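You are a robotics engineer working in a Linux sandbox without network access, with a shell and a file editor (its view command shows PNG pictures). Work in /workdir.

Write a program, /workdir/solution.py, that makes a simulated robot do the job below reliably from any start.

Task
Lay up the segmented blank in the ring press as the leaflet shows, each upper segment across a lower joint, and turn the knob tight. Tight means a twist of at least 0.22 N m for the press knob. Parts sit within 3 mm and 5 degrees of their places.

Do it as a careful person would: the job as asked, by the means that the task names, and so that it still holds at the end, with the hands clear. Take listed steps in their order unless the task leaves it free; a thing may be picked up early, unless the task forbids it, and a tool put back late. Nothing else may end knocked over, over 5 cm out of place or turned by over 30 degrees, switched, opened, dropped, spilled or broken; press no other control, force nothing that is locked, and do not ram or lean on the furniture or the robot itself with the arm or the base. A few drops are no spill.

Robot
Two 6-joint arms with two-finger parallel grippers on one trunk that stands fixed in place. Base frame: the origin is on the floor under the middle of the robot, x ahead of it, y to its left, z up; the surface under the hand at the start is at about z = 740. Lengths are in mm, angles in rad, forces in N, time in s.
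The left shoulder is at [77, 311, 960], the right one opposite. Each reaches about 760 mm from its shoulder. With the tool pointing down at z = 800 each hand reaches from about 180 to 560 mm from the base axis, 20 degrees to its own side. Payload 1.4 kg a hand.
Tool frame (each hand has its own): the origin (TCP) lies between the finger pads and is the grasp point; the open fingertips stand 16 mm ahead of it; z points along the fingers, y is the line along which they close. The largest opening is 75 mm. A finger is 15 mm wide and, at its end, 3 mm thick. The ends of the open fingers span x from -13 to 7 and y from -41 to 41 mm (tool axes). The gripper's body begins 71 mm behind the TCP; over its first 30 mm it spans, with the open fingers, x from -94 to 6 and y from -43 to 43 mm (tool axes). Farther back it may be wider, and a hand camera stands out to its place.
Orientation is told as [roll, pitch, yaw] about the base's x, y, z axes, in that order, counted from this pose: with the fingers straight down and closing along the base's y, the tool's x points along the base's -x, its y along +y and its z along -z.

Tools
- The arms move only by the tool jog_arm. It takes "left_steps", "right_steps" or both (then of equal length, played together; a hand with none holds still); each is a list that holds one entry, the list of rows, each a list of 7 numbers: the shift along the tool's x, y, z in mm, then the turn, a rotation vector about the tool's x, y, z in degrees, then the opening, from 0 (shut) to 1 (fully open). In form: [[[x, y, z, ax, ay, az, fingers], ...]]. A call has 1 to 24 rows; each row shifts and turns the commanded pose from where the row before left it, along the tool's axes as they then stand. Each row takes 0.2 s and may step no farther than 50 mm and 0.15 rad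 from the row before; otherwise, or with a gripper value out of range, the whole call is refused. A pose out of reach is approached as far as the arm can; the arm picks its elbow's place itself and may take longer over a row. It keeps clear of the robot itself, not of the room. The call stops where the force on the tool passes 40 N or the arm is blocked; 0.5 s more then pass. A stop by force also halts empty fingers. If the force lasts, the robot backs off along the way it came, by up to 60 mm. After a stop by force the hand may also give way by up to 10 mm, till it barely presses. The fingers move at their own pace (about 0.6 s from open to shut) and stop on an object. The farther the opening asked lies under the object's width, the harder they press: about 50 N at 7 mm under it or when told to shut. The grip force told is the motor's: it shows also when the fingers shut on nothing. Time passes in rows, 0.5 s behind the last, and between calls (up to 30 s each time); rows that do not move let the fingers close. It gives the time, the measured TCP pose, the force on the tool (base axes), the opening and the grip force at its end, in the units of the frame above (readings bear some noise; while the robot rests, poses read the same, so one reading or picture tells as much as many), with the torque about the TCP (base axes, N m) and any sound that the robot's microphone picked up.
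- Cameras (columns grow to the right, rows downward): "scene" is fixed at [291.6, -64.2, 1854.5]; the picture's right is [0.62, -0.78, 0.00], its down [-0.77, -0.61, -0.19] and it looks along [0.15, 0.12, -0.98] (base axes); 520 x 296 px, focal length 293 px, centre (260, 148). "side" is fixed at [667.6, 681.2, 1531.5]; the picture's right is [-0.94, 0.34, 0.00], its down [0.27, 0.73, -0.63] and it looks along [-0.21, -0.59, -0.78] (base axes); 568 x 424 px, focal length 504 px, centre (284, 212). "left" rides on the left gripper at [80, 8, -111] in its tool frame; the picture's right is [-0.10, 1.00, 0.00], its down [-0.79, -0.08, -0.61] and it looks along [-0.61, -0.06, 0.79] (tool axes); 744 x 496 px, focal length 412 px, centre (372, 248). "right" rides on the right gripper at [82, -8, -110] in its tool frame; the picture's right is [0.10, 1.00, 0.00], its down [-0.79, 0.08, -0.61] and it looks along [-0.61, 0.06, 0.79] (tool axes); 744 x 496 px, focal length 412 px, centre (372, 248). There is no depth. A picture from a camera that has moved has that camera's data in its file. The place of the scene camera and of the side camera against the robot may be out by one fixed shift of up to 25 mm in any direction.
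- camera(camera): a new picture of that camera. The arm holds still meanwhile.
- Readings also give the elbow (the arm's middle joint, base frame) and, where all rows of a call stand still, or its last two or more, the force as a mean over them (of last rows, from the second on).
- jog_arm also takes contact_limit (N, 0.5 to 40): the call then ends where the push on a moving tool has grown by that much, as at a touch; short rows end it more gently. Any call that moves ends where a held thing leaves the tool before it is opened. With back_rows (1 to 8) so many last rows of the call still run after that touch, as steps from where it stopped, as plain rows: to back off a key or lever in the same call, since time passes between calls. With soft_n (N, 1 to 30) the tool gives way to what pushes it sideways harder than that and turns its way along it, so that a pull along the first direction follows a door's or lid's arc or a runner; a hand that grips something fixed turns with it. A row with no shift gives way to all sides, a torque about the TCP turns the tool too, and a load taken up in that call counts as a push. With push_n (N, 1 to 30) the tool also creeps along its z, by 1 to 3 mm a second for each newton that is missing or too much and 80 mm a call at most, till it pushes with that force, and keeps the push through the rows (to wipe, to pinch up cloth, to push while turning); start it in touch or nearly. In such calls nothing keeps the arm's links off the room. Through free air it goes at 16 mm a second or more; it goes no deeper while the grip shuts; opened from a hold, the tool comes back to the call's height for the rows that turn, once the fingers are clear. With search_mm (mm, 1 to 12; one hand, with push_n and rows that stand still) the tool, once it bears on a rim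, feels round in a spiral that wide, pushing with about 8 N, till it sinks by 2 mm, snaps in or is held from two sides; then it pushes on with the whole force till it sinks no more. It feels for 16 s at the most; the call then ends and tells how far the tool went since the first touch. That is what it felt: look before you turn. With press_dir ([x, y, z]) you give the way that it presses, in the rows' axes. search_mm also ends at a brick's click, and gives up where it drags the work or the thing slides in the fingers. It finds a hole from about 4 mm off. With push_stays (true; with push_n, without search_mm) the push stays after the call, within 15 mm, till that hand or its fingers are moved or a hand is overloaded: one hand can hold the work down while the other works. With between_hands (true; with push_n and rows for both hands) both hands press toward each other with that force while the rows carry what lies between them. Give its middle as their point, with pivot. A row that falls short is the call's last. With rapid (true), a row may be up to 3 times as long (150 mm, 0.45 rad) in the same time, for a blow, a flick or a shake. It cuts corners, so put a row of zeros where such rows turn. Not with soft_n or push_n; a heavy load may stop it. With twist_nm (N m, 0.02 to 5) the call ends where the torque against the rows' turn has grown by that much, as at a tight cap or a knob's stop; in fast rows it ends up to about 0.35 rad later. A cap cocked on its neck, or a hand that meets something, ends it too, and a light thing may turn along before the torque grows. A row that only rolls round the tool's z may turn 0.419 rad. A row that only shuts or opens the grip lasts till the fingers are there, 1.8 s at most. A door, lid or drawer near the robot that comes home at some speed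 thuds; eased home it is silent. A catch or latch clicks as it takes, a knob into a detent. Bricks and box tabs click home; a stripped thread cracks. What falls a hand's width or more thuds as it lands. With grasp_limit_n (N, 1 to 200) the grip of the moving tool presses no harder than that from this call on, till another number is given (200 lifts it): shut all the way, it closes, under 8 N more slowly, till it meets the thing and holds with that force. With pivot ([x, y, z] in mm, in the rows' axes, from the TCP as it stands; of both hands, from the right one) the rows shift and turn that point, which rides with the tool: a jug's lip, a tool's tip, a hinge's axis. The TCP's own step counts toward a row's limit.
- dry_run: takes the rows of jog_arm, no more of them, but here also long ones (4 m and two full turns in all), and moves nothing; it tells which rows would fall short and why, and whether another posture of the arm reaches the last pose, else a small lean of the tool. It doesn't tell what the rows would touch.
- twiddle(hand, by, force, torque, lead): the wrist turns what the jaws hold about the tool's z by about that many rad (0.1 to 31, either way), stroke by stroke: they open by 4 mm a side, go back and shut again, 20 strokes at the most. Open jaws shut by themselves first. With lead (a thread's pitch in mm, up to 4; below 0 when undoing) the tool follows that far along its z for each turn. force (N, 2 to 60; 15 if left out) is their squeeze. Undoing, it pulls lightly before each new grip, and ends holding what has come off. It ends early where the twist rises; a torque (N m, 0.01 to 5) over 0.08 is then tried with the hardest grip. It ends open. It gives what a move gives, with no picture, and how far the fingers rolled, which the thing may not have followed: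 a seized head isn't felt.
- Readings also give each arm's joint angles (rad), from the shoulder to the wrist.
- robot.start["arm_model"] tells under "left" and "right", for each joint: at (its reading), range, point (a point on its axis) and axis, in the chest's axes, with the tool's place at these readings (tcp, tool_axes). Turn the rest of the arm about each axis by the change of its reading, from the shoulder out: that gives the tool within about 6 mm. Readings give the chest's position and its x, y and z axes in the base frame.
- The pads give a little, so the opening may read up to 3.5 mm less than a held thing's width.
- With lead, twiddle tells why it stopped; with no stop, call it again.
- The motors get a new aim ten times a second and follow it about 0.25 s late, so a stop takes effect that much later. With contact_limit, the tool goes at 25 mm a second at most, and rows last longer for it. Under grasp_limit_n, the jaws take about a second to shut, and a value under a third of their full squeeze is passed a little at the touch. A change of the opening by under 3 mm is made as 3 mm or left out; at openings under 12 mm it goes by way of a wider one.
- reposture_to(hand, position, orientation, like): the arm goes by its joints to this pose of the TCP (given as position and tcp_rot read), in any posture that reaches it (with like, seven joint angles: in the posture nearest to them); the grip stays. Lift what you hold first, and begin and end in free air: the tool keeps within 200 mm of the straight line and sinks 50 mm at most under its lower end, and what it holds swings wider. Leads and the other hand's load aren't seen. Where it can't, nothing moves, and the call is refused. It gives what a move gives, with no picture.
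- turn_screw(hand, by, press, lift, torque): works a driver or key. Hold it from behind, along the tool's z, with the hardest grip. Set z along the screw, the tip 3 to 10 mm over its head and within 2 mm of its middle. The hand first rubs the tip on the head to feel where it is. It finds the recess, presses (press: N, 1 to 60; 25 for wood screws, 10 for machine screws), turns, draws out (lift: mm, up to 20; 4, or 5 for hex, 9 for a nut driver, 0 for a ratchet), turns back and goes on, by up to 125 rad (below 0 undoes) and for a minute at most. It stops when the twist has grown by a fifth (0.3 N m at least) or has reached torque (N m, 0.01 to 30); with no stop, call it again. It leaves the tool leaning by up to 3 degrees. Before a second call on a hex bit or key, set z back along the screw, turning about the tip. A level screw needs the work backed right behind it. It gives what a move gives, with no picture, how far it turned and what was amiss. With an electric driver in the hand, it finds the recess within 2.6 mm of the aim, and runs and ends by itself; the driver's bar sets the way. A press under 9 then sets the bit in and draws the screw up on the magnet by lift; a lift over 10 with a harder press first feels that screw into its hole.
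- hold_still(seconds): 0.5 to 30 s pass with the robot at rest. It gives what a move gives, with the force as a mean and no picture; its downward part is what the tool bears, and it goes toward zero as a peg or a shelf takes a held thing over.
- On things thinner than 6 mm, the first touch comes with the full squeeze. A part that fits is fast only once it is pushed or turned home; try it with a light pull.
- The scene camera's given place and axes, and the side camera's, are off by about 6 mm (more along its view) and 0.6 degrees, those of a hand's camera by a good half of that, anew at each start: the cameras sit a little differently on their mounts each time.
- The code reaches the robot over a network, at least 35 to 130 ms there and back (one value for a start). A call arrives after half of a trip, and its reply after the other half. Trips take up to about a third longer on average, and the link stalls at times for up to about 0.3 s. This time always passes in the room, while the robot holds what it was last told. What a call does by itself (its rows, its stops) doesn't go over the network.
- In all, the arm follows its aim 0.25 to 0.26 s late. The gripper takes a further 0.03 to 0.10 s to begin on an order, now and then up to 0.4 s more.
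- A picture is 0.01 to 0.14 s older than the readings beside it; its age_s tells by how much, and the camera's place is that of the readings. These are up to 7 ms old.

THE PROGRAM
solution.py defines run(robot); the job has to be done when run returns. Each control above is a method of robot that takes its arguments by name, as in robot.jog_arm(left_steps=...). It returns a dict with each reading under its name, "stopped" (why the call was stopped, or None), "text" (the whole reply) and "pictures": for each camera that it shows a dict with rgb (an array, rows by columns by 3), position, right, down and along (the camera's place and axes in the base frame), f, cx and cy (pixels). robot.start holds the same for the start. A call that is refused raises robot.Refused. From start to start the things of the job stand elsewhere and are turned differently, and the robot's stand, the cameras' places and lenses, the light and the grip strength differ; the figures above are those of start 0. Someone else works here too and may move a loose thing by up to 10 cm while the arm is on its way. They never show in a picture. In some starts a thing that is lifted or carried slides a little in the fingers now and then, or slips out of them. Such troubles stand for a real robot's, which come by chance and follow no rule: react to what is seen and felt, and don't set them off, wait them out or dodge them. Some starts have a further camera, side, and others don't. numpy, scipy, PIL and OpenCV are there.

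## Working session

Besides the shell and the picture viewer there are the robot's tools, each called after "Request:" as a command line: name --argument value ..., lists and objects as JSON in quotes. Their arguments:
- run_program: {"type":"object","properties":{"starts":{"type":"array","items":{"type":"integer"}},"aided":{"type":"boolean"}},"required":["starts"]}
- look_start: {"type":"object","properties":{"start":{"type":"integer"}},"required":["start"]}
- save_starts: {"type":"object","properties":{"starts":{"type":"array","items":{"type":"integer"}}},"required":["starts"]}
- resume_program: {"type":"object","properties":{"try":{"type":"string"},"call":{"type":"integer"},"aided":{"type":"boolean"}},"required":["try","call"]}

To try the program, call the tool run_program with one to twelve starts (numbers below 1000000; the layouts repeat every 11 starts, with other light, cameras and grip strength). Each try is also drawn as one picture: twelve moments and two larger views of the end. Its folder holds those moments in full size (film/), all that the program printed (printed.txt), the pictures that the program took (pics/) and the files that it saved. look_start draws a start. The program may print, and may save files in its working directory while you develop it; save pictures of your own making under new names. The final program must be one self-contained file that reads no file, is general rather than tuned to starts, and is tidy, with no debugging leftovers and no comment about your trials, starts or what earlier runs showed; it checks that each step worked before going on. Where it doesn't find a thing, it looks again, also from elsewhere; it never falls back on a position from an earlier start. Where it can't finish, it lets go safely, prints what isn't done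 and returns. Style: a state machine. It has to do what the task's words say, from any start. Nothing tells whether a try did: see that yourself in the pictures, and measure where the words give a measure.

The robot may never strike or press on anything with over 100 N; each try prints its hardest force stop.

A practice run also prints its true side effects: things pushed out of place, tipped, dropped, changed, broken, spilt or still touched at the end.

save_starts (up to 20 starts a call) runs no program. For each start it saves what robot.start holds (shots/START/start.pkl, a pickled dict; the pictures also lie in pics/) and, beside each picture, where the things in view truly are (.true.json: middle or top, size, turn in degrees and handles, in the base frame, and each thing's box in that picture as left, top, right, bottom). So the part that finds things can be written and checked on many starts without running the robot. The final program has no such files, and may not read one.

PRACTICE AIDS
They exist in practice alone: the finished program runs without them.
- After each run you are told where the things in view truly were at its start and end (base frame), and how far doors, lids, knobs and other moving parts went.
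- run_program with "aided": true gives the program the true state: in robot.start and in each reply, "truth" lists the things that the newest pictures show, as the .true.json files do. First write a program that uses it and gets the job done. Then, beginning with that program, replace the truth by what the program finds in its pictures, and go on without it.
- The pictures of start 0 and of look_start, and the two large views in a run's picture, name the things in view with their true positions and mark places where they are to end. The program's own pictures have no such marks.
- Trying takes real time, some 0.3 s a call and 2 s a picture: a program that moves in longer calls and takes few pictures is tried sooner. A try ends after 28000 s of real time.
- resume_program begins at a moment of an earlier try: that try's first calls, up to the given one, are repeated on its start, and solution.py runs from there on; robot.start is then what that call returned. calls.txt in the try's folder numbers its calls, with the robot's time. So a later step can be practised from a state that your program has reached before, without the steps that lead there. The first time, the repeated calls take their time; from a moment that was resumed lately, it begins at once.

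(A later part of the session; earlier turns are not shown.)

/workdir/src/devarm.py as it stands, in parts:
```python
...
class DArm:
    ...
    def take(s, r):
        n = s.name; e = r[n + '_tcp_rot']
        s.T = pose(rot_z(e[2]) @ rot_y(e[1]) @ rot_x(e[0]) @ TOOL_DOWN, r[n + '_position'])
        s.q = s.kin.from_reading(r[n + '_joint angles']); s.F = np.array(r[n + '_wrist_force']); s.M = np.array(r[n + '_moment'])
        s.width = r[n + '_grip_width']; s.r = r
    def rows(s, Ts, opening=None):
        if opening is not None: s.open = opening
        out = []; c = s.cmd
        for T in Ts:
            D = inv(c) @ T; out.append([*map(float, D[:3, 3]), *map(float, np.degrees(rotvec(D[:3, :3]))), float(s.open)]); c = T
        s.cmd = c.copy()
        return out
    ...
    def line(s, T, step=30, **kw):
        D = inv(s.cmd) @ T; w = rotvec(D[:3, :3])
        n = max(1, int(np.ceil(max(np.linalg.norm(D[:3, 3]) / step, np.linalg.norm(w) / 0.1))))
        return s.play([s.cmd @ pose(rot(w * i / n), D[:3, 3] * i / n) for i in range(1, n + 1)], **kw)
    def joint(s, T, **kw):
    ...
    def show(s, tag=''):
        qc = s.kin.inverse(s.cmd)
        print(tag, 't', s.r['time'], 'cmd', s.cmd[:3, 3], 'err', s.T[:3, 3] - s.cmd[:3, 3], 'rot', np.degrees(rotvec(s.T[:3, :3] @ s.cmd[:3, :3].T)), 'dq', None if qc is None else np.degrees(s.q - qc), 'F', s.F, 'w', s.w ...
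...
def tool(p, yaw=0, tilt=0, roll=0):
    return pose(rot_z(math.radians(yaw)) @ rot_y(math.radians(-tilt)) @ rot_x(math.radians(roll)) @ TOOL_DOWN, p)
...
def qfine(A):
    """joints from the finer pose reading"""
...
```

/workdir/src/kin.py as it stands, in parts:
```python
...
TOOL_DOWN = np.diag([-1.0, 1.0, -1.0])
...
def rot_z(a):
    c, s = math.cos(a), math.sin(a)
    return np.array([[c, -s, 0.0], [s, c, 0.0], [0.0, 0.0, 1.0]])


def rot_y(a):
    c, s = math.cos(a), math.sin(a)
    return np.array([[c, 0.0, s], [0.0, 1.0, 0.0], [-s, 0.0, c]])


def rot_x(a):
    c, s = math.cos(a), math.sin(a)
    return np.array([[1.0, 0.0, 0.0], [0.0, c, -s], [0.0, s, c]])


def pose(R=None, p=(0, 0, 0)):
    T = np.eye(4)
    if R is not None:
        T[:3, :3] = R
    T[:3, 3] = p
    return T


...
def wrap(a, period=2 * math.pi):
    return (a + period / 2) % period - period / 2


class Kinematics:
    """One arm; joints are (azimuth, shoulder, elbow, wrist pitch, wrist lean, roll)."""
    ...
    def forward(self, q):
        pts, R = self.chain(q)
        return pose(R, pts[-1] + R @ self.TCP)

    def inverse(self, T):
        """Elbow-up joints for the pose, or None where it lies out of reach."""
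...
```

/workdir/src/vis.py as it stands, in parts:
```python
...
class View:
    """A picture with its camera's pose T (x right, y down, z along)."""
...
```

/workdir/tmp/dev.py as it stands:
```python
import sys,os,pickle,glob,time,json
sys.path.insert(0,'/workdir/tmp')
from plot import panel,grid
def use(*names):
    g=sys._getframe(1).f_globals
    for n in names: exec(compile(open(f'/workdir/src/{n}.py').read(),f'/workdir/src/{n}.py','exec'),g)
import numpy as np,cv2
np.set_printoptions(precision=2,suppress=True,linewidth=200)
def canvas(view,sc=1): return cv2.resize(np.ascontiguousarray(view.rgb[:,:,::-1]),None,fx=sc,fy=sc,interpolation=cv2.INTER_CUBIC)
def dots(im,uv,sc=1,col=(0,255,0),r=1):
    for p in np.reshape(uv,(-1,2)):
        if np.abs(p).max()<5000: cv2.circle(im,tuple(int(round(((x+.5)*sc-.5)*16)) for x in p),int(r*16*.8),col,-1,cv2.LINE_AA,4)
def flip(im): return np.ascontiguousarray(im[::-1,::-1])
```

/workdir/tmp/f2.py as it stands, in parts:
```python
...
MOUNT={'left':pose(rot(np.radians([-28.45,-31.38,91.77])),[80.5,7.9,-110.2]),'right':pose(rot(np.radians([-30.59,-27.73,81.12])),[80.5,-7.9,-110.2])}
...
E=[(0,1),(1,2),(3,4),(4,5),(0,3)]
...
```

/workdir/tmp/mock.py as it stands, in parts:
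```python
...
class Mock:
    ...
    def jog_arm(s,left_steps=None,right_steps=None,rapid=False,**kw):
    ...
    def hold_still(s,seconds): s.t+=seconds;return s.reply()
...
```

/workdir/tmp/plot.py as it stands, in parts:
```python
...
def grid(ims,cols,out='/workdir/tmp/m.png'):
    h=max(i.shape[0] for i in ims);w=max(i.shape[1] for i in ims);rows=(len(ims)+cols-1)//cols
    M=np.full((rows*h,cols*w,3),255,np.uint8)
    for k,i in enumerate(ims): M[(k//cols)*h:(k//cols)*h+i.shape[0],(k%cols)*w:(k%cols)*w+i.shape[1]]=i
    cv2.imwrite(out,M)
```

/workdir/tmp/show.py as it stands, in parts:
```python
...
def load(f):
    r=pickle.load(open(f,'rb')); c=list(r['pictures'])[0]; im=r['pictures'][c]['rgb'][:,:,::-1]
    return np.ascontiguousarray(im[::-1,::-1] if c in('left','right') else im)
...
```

View /workdir/tmp/m.png

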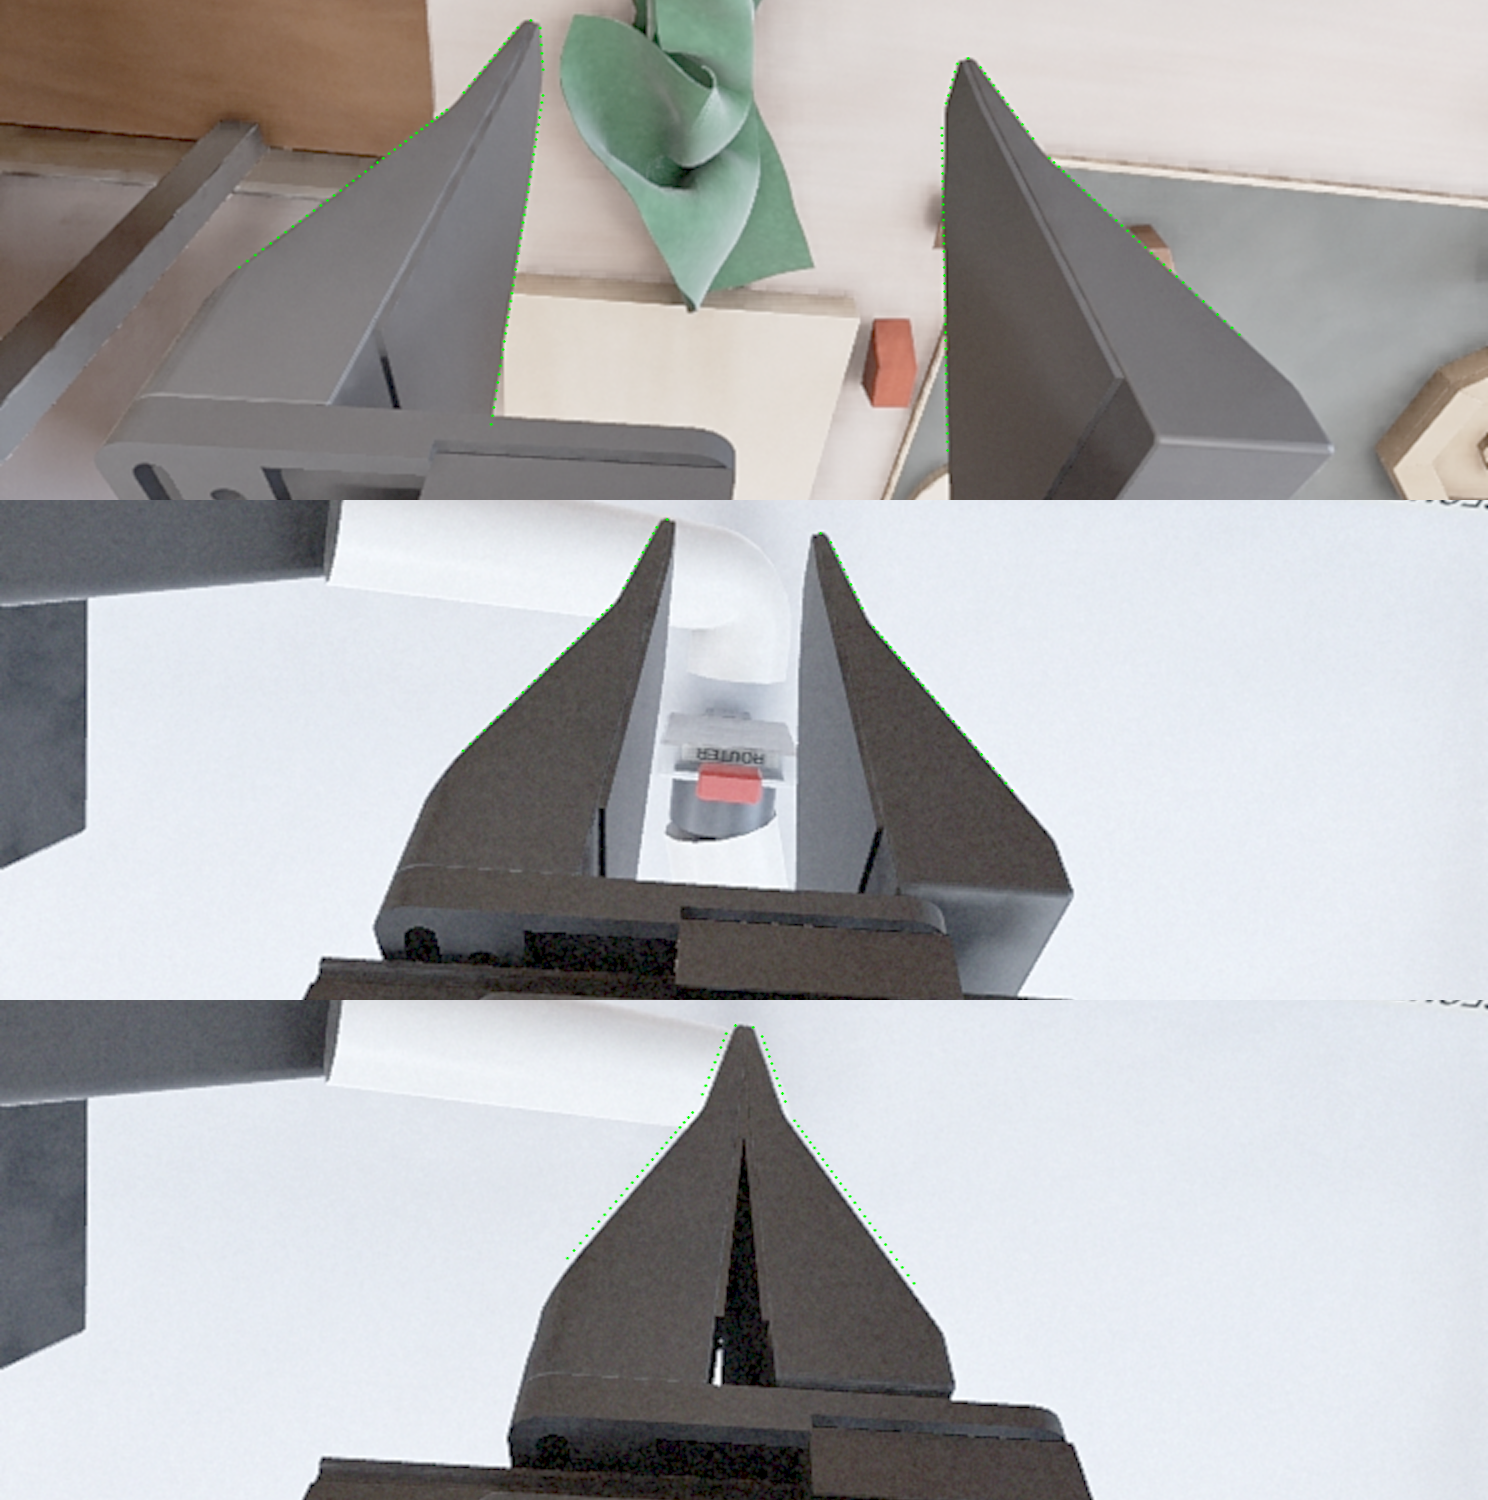

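```bash
cd /workdir
cat > tmp/r1.py <<'E'
import sys;sys.path.insert(0,'/workdir/tmp')
from dev import *
use('kin')
K={'L':Kinematics([60,300,960],1),'R':Kinematics([60,-300,960],-1)}
r=math.radians
def grasp(a,t,flip,c):
    # closing axis at angle a from X; lowest tip corner at c
    R=rot_z(a-math.pi/2+flip*math.pi)@rot_y(-t)@TOOL_DOWN
    return pose(R,c-R@[6.5,0,16]+R[:,0]*[1,1,0]/max(math.cos(t),.1)*(6.5-12*math.sin(t)*.8))
for px in (570,530):
  for lay,ang,kinds,rho in ((0,0,(90,),0),(0,0,(90,),10),(0,0,(0,22.5,-22.5),0),(0,45,(90,),0),(0,315,(90,),0),(0,90,(90,),0),(0,270,(90,),0),(0,135,(90,),0),(0,225,(90,),0),(0,180,(90,),0),(1,22.5,(90,),0),(1,22.5,(0,22.5,-22.5),0),(1,337.5,(90,),0),(1,337.5,(90,),5),(1,337.5,(90,),10),(1,67.5,(90,),0),(1,292.5,(90,),0),(1,157.5,(90,),0),(1,202.5,(90,),0)):
    out=''
    for py in (-50,0,50,110,150):
      out+=' |'
      for h,k in K.items():
        best=(-1,0)
        S=pose(rot_z(r(ang)),[px,py,749+11.2+11+22*lay])@pose(rot_z(-math.pi/2),[52+(5 if kinds==(90,) else 0),0,4])@pose(rot_x(r(rho)))
        for a in kinds:
          for flip in (0,1):
            for t in range(-15,46 if kinds==(90,) else 36,5):
                T=S@grasp(r(a),r(t),flip,np.array([0,0 if a==90 else 8,-2.]));q=k.inverse(T)
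                if q is None or min((q-k.LOW)[[0,1,3,4,5]].min(),(k.HIGH-q).min())<r(6): continue
                b=math.degrees(q[2]-.24)
                if b>best[0]: best=(b,t)
        out+=' %s%3d/%3d'%(h,*best) if best[0]>0 else ' %s   -   '%h
    print(px,lay,'%5.1f'%ang,'rad' if kinds==(90,) else 'end','%2d'%rho,out)
E
python3 tmp/r1.py
```

```text
570 0   0.0 rad  0  | L   -    R   -    | L   -    R   -    | L   -    R   -    | L   -    R   -    | L   -    R   -   
570 0   0.0 rad 10  | L   -    R 13/ 45 | L   -    R   -    | L 13/ 45 R   -    | L 24/ 45 R   -    | L 25/ 45 R   -   
570 0   0.0 end  0  | L   -    R 30/ 35 | L   -    R   -    | L 30/ 35 R   -    | L 44/ 35 R   -    | L 50/ 35 R   -   
570 0  45.0 rad  0  | L 47/ 45 R   -    | L 57/ 45 R   -    | L 63/ 45 R   -    | L 68/ 45 R   -    | L 69/ 45 R   -   
570 0 315.0 rad  0  | L   -    R 63/ 45 | L   -    R 57/ 45 | L   -    R 47/ 45 | L   -    R 27/ 45 | L 18/ 45 R   -   
570 0  90.0 rad  0  | L 61/ 45 R 57/ 45 | L 72/ 45 R 39/ 45 | L 81/ 45 R   -    | L 89/ 45 R   -    | L 92/ 45 R   -   
570 0 270.0 rad  0  | L   -    R 81/ 45 | L 39/ 45 R 72/ 45 | L 57/ 45 R 61/ 45 | L 71/ 45 R 41/ 45 | L 79/ 45 R 16/ 45
570 0 135.0 rad  0  | L   -    R 81/ 45 | L 34/ 45 R 71/ 45 | L 54/ 45 R 59/ 45 | L 71/ 45 R 39/ 45 | L 79/ 45 R  8/ 45
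570 0 225.0 rad  0  | L 59/ 45 R 54/ 45 | L 71/ 45 R 34/ 45 | L 81/ 45 R   -    | L 89/ 45 R   -    | L 93/ 45 R   -   
570 0 180.0 rad  0  | L 48/ 45 R 63/ 45 | L 57/ 45 R 57/ 45 | L 63/ 45 R 48/ 45 | L 66/ 45 R 30/ 45 | L 67/ 45 R   -   
570 1  22.5 rad  0  | L   -    R   -    | L 25/ 45 R   -    | L 35/ 45 R   -    | L 40/ 45 R   -    | L 41/ 45 R   -   
570 1  22.5 end  0  | L   -    R 21/ 35 | L   -    R   -    | L 31/ 35 R   -    | L 47/ 35 R   -    | L 53/ 35 R   -   
570 1 337.5 rad  0  | L   -    R 35/ 45 | L   -    R 25/ 45 | L   -    R   -    | L   -    R   -    | L   -    R   -   
570 1 337.5 rad  5  | L   -    R 45/ 45 | L   -    R 36/ 45 | L   -    R 21/ 45 | L   -    R   -    | L   -    R   -   
570 1 337.5 rad 10  | L   -    R 53/ 45 | L   -    R 45/ 45 | L   -    R 32/ 45 | L   -    R   -    | L   -    R   -   
570 1  67.5 rad  0  | L 59/ 45 R 16/ 45 | L 69/ 45 R   -    | L 76/ 45 R   -    | L 82/ 45 R   -    | L 84/ 45 R   -   
570 1 292.5 rad  0  | L   -    R 76/ 45 | L   -    R 69/ 45 | L 16/ 45 R 59/ 45 | L 47/ 45 R 42/ 45 | L 58/ 45 R 22/ 45
570 1 157.5 rad  0  | L   -    R 77/ 45 | L  9/-15 R 70/ 45 | L 30/ -5 R 60/ 45 | L 45/  0 R 43/ 45 | L 54/-10 R 23/ 45
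570 1 202.5 rad  0  | L 60/ 45 R 30/ -5 | L 70/ 45 R  9/-15 | L 77/ 45 R   -    | L 83/ 45 R   -    | L 85/ 45 R   -   
530 0   0.0 rad  0  | L   -    R 14/ 45 | L   -    R   -    | L 14/ 45 R   -    | L 23/ 45 R   -    | L 24/ 45 R   -   
530 0   0.0 rad 10  | L 25/ 45 R 47/ 45 | L 39/ 45 R 39/ 45 | L 47/ 45 R 25/ 45 | L 51/ 45 R   -    | L 52/ 45 R   -   
530 0   0.0 end  0  | L 12/ 35 R 52/ 35 | L 39/ 35 R 39/ 35 | L 52/ 35 R 12/ 35 | L 63/ 35 R   -    | L 67/ 35 R   -   
530 0  45.0 rad  0  | L 64/ 45 R   -    | L 72/ 45 R   -    | L 78/ 45 R   -    | L 82/ 45 R   -    | L 84/ 45 R   -   
530 0 315.0 rad  0  | L   -    R 78/ 45 | L   -    R 72/ 45 | L   -    R 64/ 45 | L 26/ 45 R 50/ 45 | L 44/ 45 R 35/ 45
530 0  90.0 rad  0  | L 73/ 45 R 70/ 45 | L 84/ 45 R 55/ 45 | L 92/ 45 R 33/ 45 | L100/ 45 R   -    | L103/ 45 R   -   
530 0 270.0 rad  0  | L 33/ 45 R 92/ 45 | L 55/ 45 R 84/ 45 | L 70/ 45 R 73/ 45 | L 83/ 45 R 56/ 45 | L 90/ 45 R 40/ 45
530 0 135.0 rad  0  | L 23/-15 R 92/ 45 | L 50/ 45 R 83/ 45 | L 67/ 45 R 72/ 45 | L 82/ 45 R 54/ 45 | L 90/ 45 R 38/ 45
530 0 225.0 rad  0  | L 72/ 45 R 67/ 45 | L 83/ 45 R 50/ 45 | L 92/ 45 R 23/-15 | L100/ 45 R   -    | L104/ 45 R   -   
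530 0 180.0 rad  0  | L 65/ 45 R 78/ 45 | L 73/ 45 R 73/ 45 | L 78/ 45 R 65/ 45 | L 81/ 45 R 51/ 45 | L 81/ 45 R 38/ 45
530 1  22.5 rad  0  | L 41/ 45 R   -    | L 51/ 45 R   -    | L 57/ 45 R   -    | L 61/ 45 R   -    | L 61/ 45 R   -   
530 1  22.5 end  0  | L  8/ 35 R 47/ 35 | L 39/ 35 R 31/ 35 | L 53/ 35 R   -    | L 64/ 35 R   -    | L 69/ 35 R   -   
530 1 337.5 rad  0  | L   -    R 57/ 45 | L   -    R 51/ 45 | L   -    R 41/ 45 | L   -    R 17/ 45 | L   -    R   -   
530 1 337.5 rad  5  | L   -    R 64/ 45 | L   -    R 57/ 45 | L   -    R 48/ 45 | L   -    R 29/ 45 | L  9/ 20 R   -   
530 1 337.5 rad 10  | L   -    R 69/ 45 | L   -    R 63/ 45 | L   -    R 54/ 45 | L 21/ 10 R 37/ 45 | L 35/ 20 R 14/ 45
530 1  67.5 rad  0  | L 73/ 45 R 42/ 45 | L 82/ 45 R   -    | L 88/ 45 R   -    | L 94/ 45 R   -    | L 96/ 45 R   -   
530 1 292.5 rad  0  | L   -    R 88/ 45 | L   -    R 82/ 45 | L 42/ 45 R 73/ 45 | L 62/ 45 R 58/ 45 | L 72/ 45 R 45/ 45
530 1 157.5 rad  0  | L 35/ 45 R 89/ 45 | L 44/ 40 R 83/ 45 | L 53/-10 R 73/ 45 | L 62/  5 R 59/ 45 | L 69/ -5 R 45/ 45
530 1 202.5 rad  0  | L 73/ 45 R 53/-10 | L 83/ 45 R 44/ 40 | L 89/ 45 R 35/ 45 | L 95/ 45 R  5/ 45 | L 97/ 45 R   -   
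```

```bash
cd /workdir && cat > tmp/r2.py <<'E'
import sys;sys.path.insert(0,'/workdir/tmp')
from dev import *
use('kin','vis')
for s in range(11):
    th={}
    for f in glob.glob(f'shots/{s}/pics/*.true.json'):
        for t in json.load(open(f))['things']: th[(t['name'],*t['centre'])]=t
    py=[t for t in th.values() if 'press' in t['name']][0]['centre'][1]
    out=[];near=[]
    for t in th.values():
        if 'press' in t['name']: continue
        c=t['centre'];d,h=min((math.hypot(c[0]-60,c[1]-y),y) for y in (300,-300))
        az=math.degrees(math.atan2(c[1]-h,c[0]-60))
        if d>650: out.append('%s(%d,%d) d%d a%d t%d'%(t['name'][0],c[0],c[1]-py,d,wrap(t['yaw']-az,180),t['tilt']))
        if abs(c[1]-py)<150 and c[0]<560: near.append('%s(%d,%d)'%(t['name'][0],c[0],c[1]-py))
    print(s,len(th)-1,'py',py,'|',' '.join(out),'| near',' '.join(near))
L=pickle.load(open('/workdir/runs/009_start0/log.pkl','rb'))
ims=[]
for l in (L[1],L[3]):
    v=View(l['pic']);im=canvas(v);im=(255*(im/255.)**.5).astype(np.uint8);ims.append(flip(im))
S=pickle.load(open(f'/workdir/shots/5/start.pkl','rb'))
grid(ims,2)
E
python3 tmp/r2.py
```

```text
0 15 py 0.0 | m(716,44) d704 a-76 t0 m(695,149) d652 a-20 t0 p(706,-80) d682 a-26 t0 | near w(418,-29) w(384,94) w(403,-148)
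1 15 py -40.0 | m(700,108) d680 a14 t0 p(702,27) d703 a84 t0 | near w(455,132) w(346,-20) w(427,54)
2 15 py 146.0 | p(707,-93) d692 a19 t0 | near w(366,48) w(439,-55) w(495,-126) w(308,-78)
3 15 py 150.0 | p(711,3) d667 a-78 t0 p(707,-100) d693 a26 t0 | near w(395,145) w(433,68) w(433,-94) w(358,-112)
4 15 py 110.0 | m(699,19) d661 a87 t0 p(661,-156) d652 a67 t0 p(703,-119) d705 a64 t0 | near w(453,98) w(418,23) w(418,-80) w(289,-32) p(532,-141)
5 15 py -50.0 | p(693,74) d690 a-76 t0 p(707,-71) d671 a-15 t0 | near w(510,136) w(300,43) w(360,-47) w(284,-65)
6 15 py 50.0 | m(714,185) d657 a67 t0 p(706,-3) d693 a5 t0 | near w(432,-103) w(428,80) w(357,-15)
7 15 py -50.0 | m(702,96) d690 a-27 t0 p(711,-105) d666 a34 t0 | near w(305,26) w(402,6) w(480,-148) w(415,-141) p(536,-138)
8 15 py -50.0 | m(698,141) d671 a-57 t0 p(740,-56) d707 a73 t90 | near w(434,41) w(339,141) w(393,-72)
9 15 py 0.0 | m(714,70) d693 a-81 t0 | near w(424,23) w(424,101) w(358,-58) w(500,-140)
10 15 py 50.0 | m(695,39) d669 a-65 t0 p(705,-36) d705 a-16 t0 | near w(444,49) w(446,-106) w(418,-24) w(343,-54) m(532,134)
```

View /workdir/tmp/m.png

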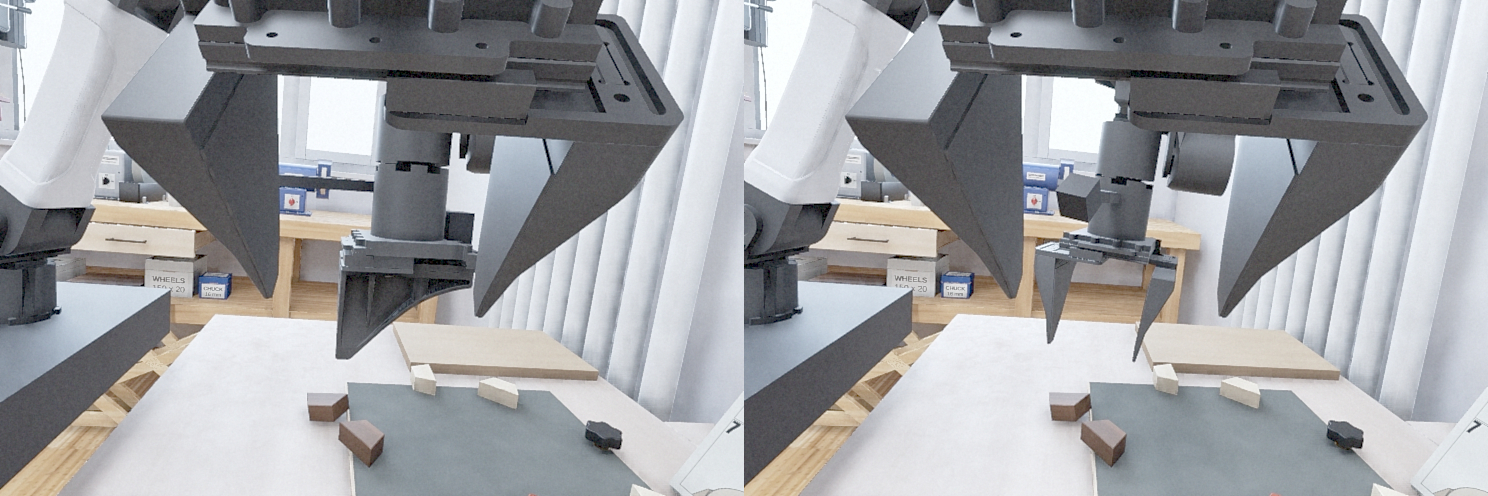

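```bash
cd /workdir && ls runs/007_start0 && sed -n '/^def run/,$p' runs/007_start0/solution.py | head -60; sed -n '/^def qfine/,/^def run/p' runs/007_start0/solution.py | tail -22
```

```text
calls.txt
film
film.png
pics
printed.txt
solution.py
def run(robot):
    t0 = time.time()
    sx = robot.start['pictures']['scene']['position'][0]
    press = np.array([*PRESS[min(PRESS, key=lambda k: abs(k - sx))], 765.0])
    L, R = DArm(robot, 'left'), DArm(robot, 'right')
    rng = np.random.default_rng(int(sx)); log = []
    def pic(A, tag):
        r = robot.camera(camera=A.name)
        log.append(dict(hand=A.name, tag=tag, pic=r['pictures'][A.name], T=A.T, q=qfine(A), qc=A.kin.inverse(A.cmd), w=A.width, F=A.F))
    for A, s in ((L, 1), (R, -1)):
        A.joint(tool([300, 420 * s, 1020]), opening=0)
    for A, s in ((L, 1), (R, -1)):
        A.joint(tool([330, press[1] + 300 * s, 1040], 0, 0), opening=0); pic(A, 'survey')
        A.joint(tool([330, press[1] + 110 * s, 1040], 0, 0), opening=0); pic(A, 'survey')
        n = 0
        while n < 11:
            yaw = rng.uniform(-110, 110) if n % 2 else rng.uniform(-60, 60); tilt = rng.uniform(-15, 45); d = rng.uniform(60, 200)
            T = tool([0, 0, 0], yaw, tilt, rng.uniform(-12, 12))
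            T[:3, 3] = press - T[:3, :3] @ (np.array([-0.35 + rng.uniform(-.15, .15), rng.uniform(-.4, .4), 1]) * (d + 110) + [80, 0, -110])
            q = A.kin.inverse(T)
            cam = apply(T, [80, 0, -110]); body = apply(T, [-94, 0, -71])
            if A.kin.margin(q) < 0.15 or T[2, 3] < 895 or cam[2] < 900 or body[2] < 920 or max(T[0, 3], body[0], cam[0]) > 720: continue
            A.joint(T); pic(A, 'view'); n += 1
        if s == 1:
            A.joint(tool([500, press[1] + 50, 900], -25, 15)); pic(A, 'base')
            q0 = A.kin.inverse(A.cmd)
            for amp in (1, -1):
                jplay(A, [q0 + amp * np.radians([1.0, 0, 0, 0, 1.5, 1.5])]); pic(A, 'lash')
            for amp in (1, -1):
                jplay(A, [q0 + amp * np.radians([0, -2.6, 1.8, 1.8, 0, 0])] * 2); pic(A, 'lash')
        A.joint(tool([300, 420 * s, 1020]))
        if sx > 290 and sx < 293:
            for o in (0, 0.33, 0.66, 1):
                A.joint(tool([400, 420 * s, 1100], 0, 60), opening=o); A.line(A.cmd); pic(A, 'finger')
            A.joint(tool([300, 420 * s, 1020]))
    pickle.dump(log, open('cal.pkl', 'wb'))
    print('real', t0 % 10000, time.time() - t0)
def qfine(A):
    """joints from the finer pose reading"""
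    q = A.q.copy()
    J = np.zeros((6, 6)); T0 = A.kin.forward(q)
    for j in range(6):
        d = q.copy(); d[j] += 1e-5; T = A.kin.forward(d)
        J[:3, j] = (T[:3, 3] - T0[:3, 3]) / 1e-5; J[3:, j] = rotvec(T[:3, :3] @ T0[:3, :3].T) / 1e-5
    e = np.r_[A.T[:3, 3] - T0[:3, 3], rotvec(A.T[:3, :3] @ T0[:3, :3].T)]
    W = np.r_[[1 / 0.1] * 3, [1 / 0.001] * 3]
    dq = np.linalg.lstsq(np.r_[J * W[:, None], np.eye(6) / 0.001], np.r_[e * W, np.zeros(6)], rcond=None)[0]
    return q + dq
PRESS = {291.6: (570, 0), 627: (573, 146), 120: (570, -50), 285: (567, 110)}
def run(robot):
```

```bash
cd /workdir && cat > tmp/e6.py <<'E'
def both(robot, L, R, ql, qr, **kw):
    r = robot.jog_arm(left_steps=[L.rows([L.kin.forward(q) for q in ql])], right_steps=[R.rows([R.kin.forward(q) for q in qr])], **kw)
    L.take(r); R.take(r)
    if r['stopped']: print('STOP', r['stopped'])
    return r
def run(robot):
    L, R = DArm(robot, 'left'), DArm(robot, 'right')
    rng = np.random.default_rng(int(robot.start['pictures']['scene']['position'][0]))
    band = np.radians([.4, 1.8, .9, .9, .55, .6]); centre = np.radians([0, 0, -.4, .25, 0, 0]); log = []
    def still(s):
        r = robot.hold_still(seconds=s); L.take(r); R.take(r)
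    for k, (x, y, yaw, tilt) in enumerate(((600, 200, 0, 35), (400, 250, 50, 20), (620, 230, -40, 42))):
        for A, s in ((L, 1), (R, -1)):
            A.joint(tool([x, y * s, 890], yaw * s, tilt), opening=.4)
            q0 = qfine(A); out = []
            for i in range(3):
                still(.5); out.append(np.degrees(qfine(A) - q0))
            print('settle', A.name, np.degrees(q0 - A.kin.inverse(A.cmd)), *out[::2])
        home = [qfine(A) for A in (L, R)]
        for i in range(50):
            q = [qfine(A) for A in (L, R)]
            amp = []
            for a in range(2):
                sign = np.where(rng.random(6) < 0.5 + np.clip((home[a] - q[a]) / np.radians(3), -.5, .5), 1, -1)
                amp.append(sign * band * rng.uniform(.9, [3.5, 1.9, 2.4, 2.6, 3.2, 3.2]) * (rng.random(6) < [.5, .3, .5, .5, .5, .5]))
            rest = [q[a] + centre for a in range(2)]
            both(robot, L, R, [rest[0] + amp[0], rest[0]], [rest[1] + amp[1], rest[1]], rapid=True)
            q1 = [qfine(A) for A in (L, R)]
            q2 = None
            if i % 5 == 0:
                still(.7); q2 = [qfine(A) for A in (L, R)]
            log.append(dict(k=k, q=q, amp=amp, q1=q1, q2=q2))
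    pickle.dump(log, open('pulse.pkl', 'wb'))
    R.joint(tool([400, -300, 950], 0, 20))
    L.joint(tool([560, 330, 900], 0, 50), opening=0)
    q = L.kin.inverse(L.cmd); q[0] = 0.1
    for bend in (60, 40, 30, 25, 20, 15, 10, 5, 1, 10, 20):
        b = math.radians(bend); q1 = math.radians(80) - b * .49
        qq = np.array([q[0], q1, b + .24, math.radians(130) - q1 - b - .24, 0, 0]); qq[1] -= .12; qq[3] += .12
        L.joint(L.kin.forward(qq)); L.line(L.cmd); L.show('bend %d' % bend)
E
cat src/kin.py src/devarm.py tmp/e6.py > solution.py && python3 tmp/mock.py 0 | tail -12
```

```text
bend 60 t 202.59999999999994 cmd [660.26 360.23 902.78] err [ 0. -0.  0.] rot [ 0. -0. -0.] dq [-0.  0. -0.  0.  0. -0.] F [0 0 0] w 0.0
bend 40 t 204.19999999999996 cmd [696.61 363.87 913.27] err [ 0. -0.  0.] rot [ 0. -0. -0.] dq [-0.  0. -0.  0.  0. -0.] F [0 0 0] w 0.0
bend 30 t 205.79999999999998 cmd [709.56 365.17 917.  ] err [ 0. -0.  0.] rot [ 0. -0. -0.] dq [-0.  0. -0.  0.  0. -0.] F [0 0 0] w 0.0
bend 25 t 207.4 cmd [714.68 365.69 918.47] err [ 0. -0.  0.] rot [ 0. -0. -0.] dq [-0.  0. -0.  0.  0. -0.] F [0 0 0] w 0.0
bend 20 t 209.00000000000003 cmd [718.88 366.11 919.67] err [ 0. -0.  0.] rot [ 0. -0. -0.] dq [-0.  0. -0.  0.  0. -0.] F [0 0 0] w 0.0
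bend 15 t 210.60000000000005 cmd [722.16 366.44 920.59] err [ 0. -0.  0.] rot [ 0. -0. -0.] dq [-0.  0. -0.  0.  0. -0.] F [0 0 0] w 0.0
bend 10 t 212.20000000000007 cmd [724.52 366.67 921.24] err [ 0. -0.  0.] rot [ 0. -0. -0.] dq [-0.  0. -0.  0.  0. -0.] F [0 0 0] w 0.0
bend 5 t 213.8000000000001 cmd [725.94 366.82 921.6 ] err [ 0. -0.  0.] rot [ 0. -0. -0.] dq [-0.  0. -0.  0.  0. -0.] F [0 0 0] w 0.0
bend 1 t 215.40000000000012 cmd [726.4  366.86 921.69] err [ 0. -0.  0.] rot [ 0. -0. -0.] dq [-0.  0. -0.  0.  0. -0.] F [0 0 0] w 0.0
bend 10 t 217.00000000000014 cmd [724.52 366.67 921.24] err [ 0. -0.  0.] rot [ 0. -0. -0.] dq [-0.  0. -0.  0.  0. -0.] F [0 0 0] w 0.0
bend 20 t 218.60000000000016 cmd [718.88 366.11 919.67] err [ 0. -0.  0.] rot [ 0. -0. -0.] dq [-0.  0. -0.  0.  0. -0.] F [0 0 0] w 0.0
mock 0 t 218.60000000000016 calls 228 pics 0
```

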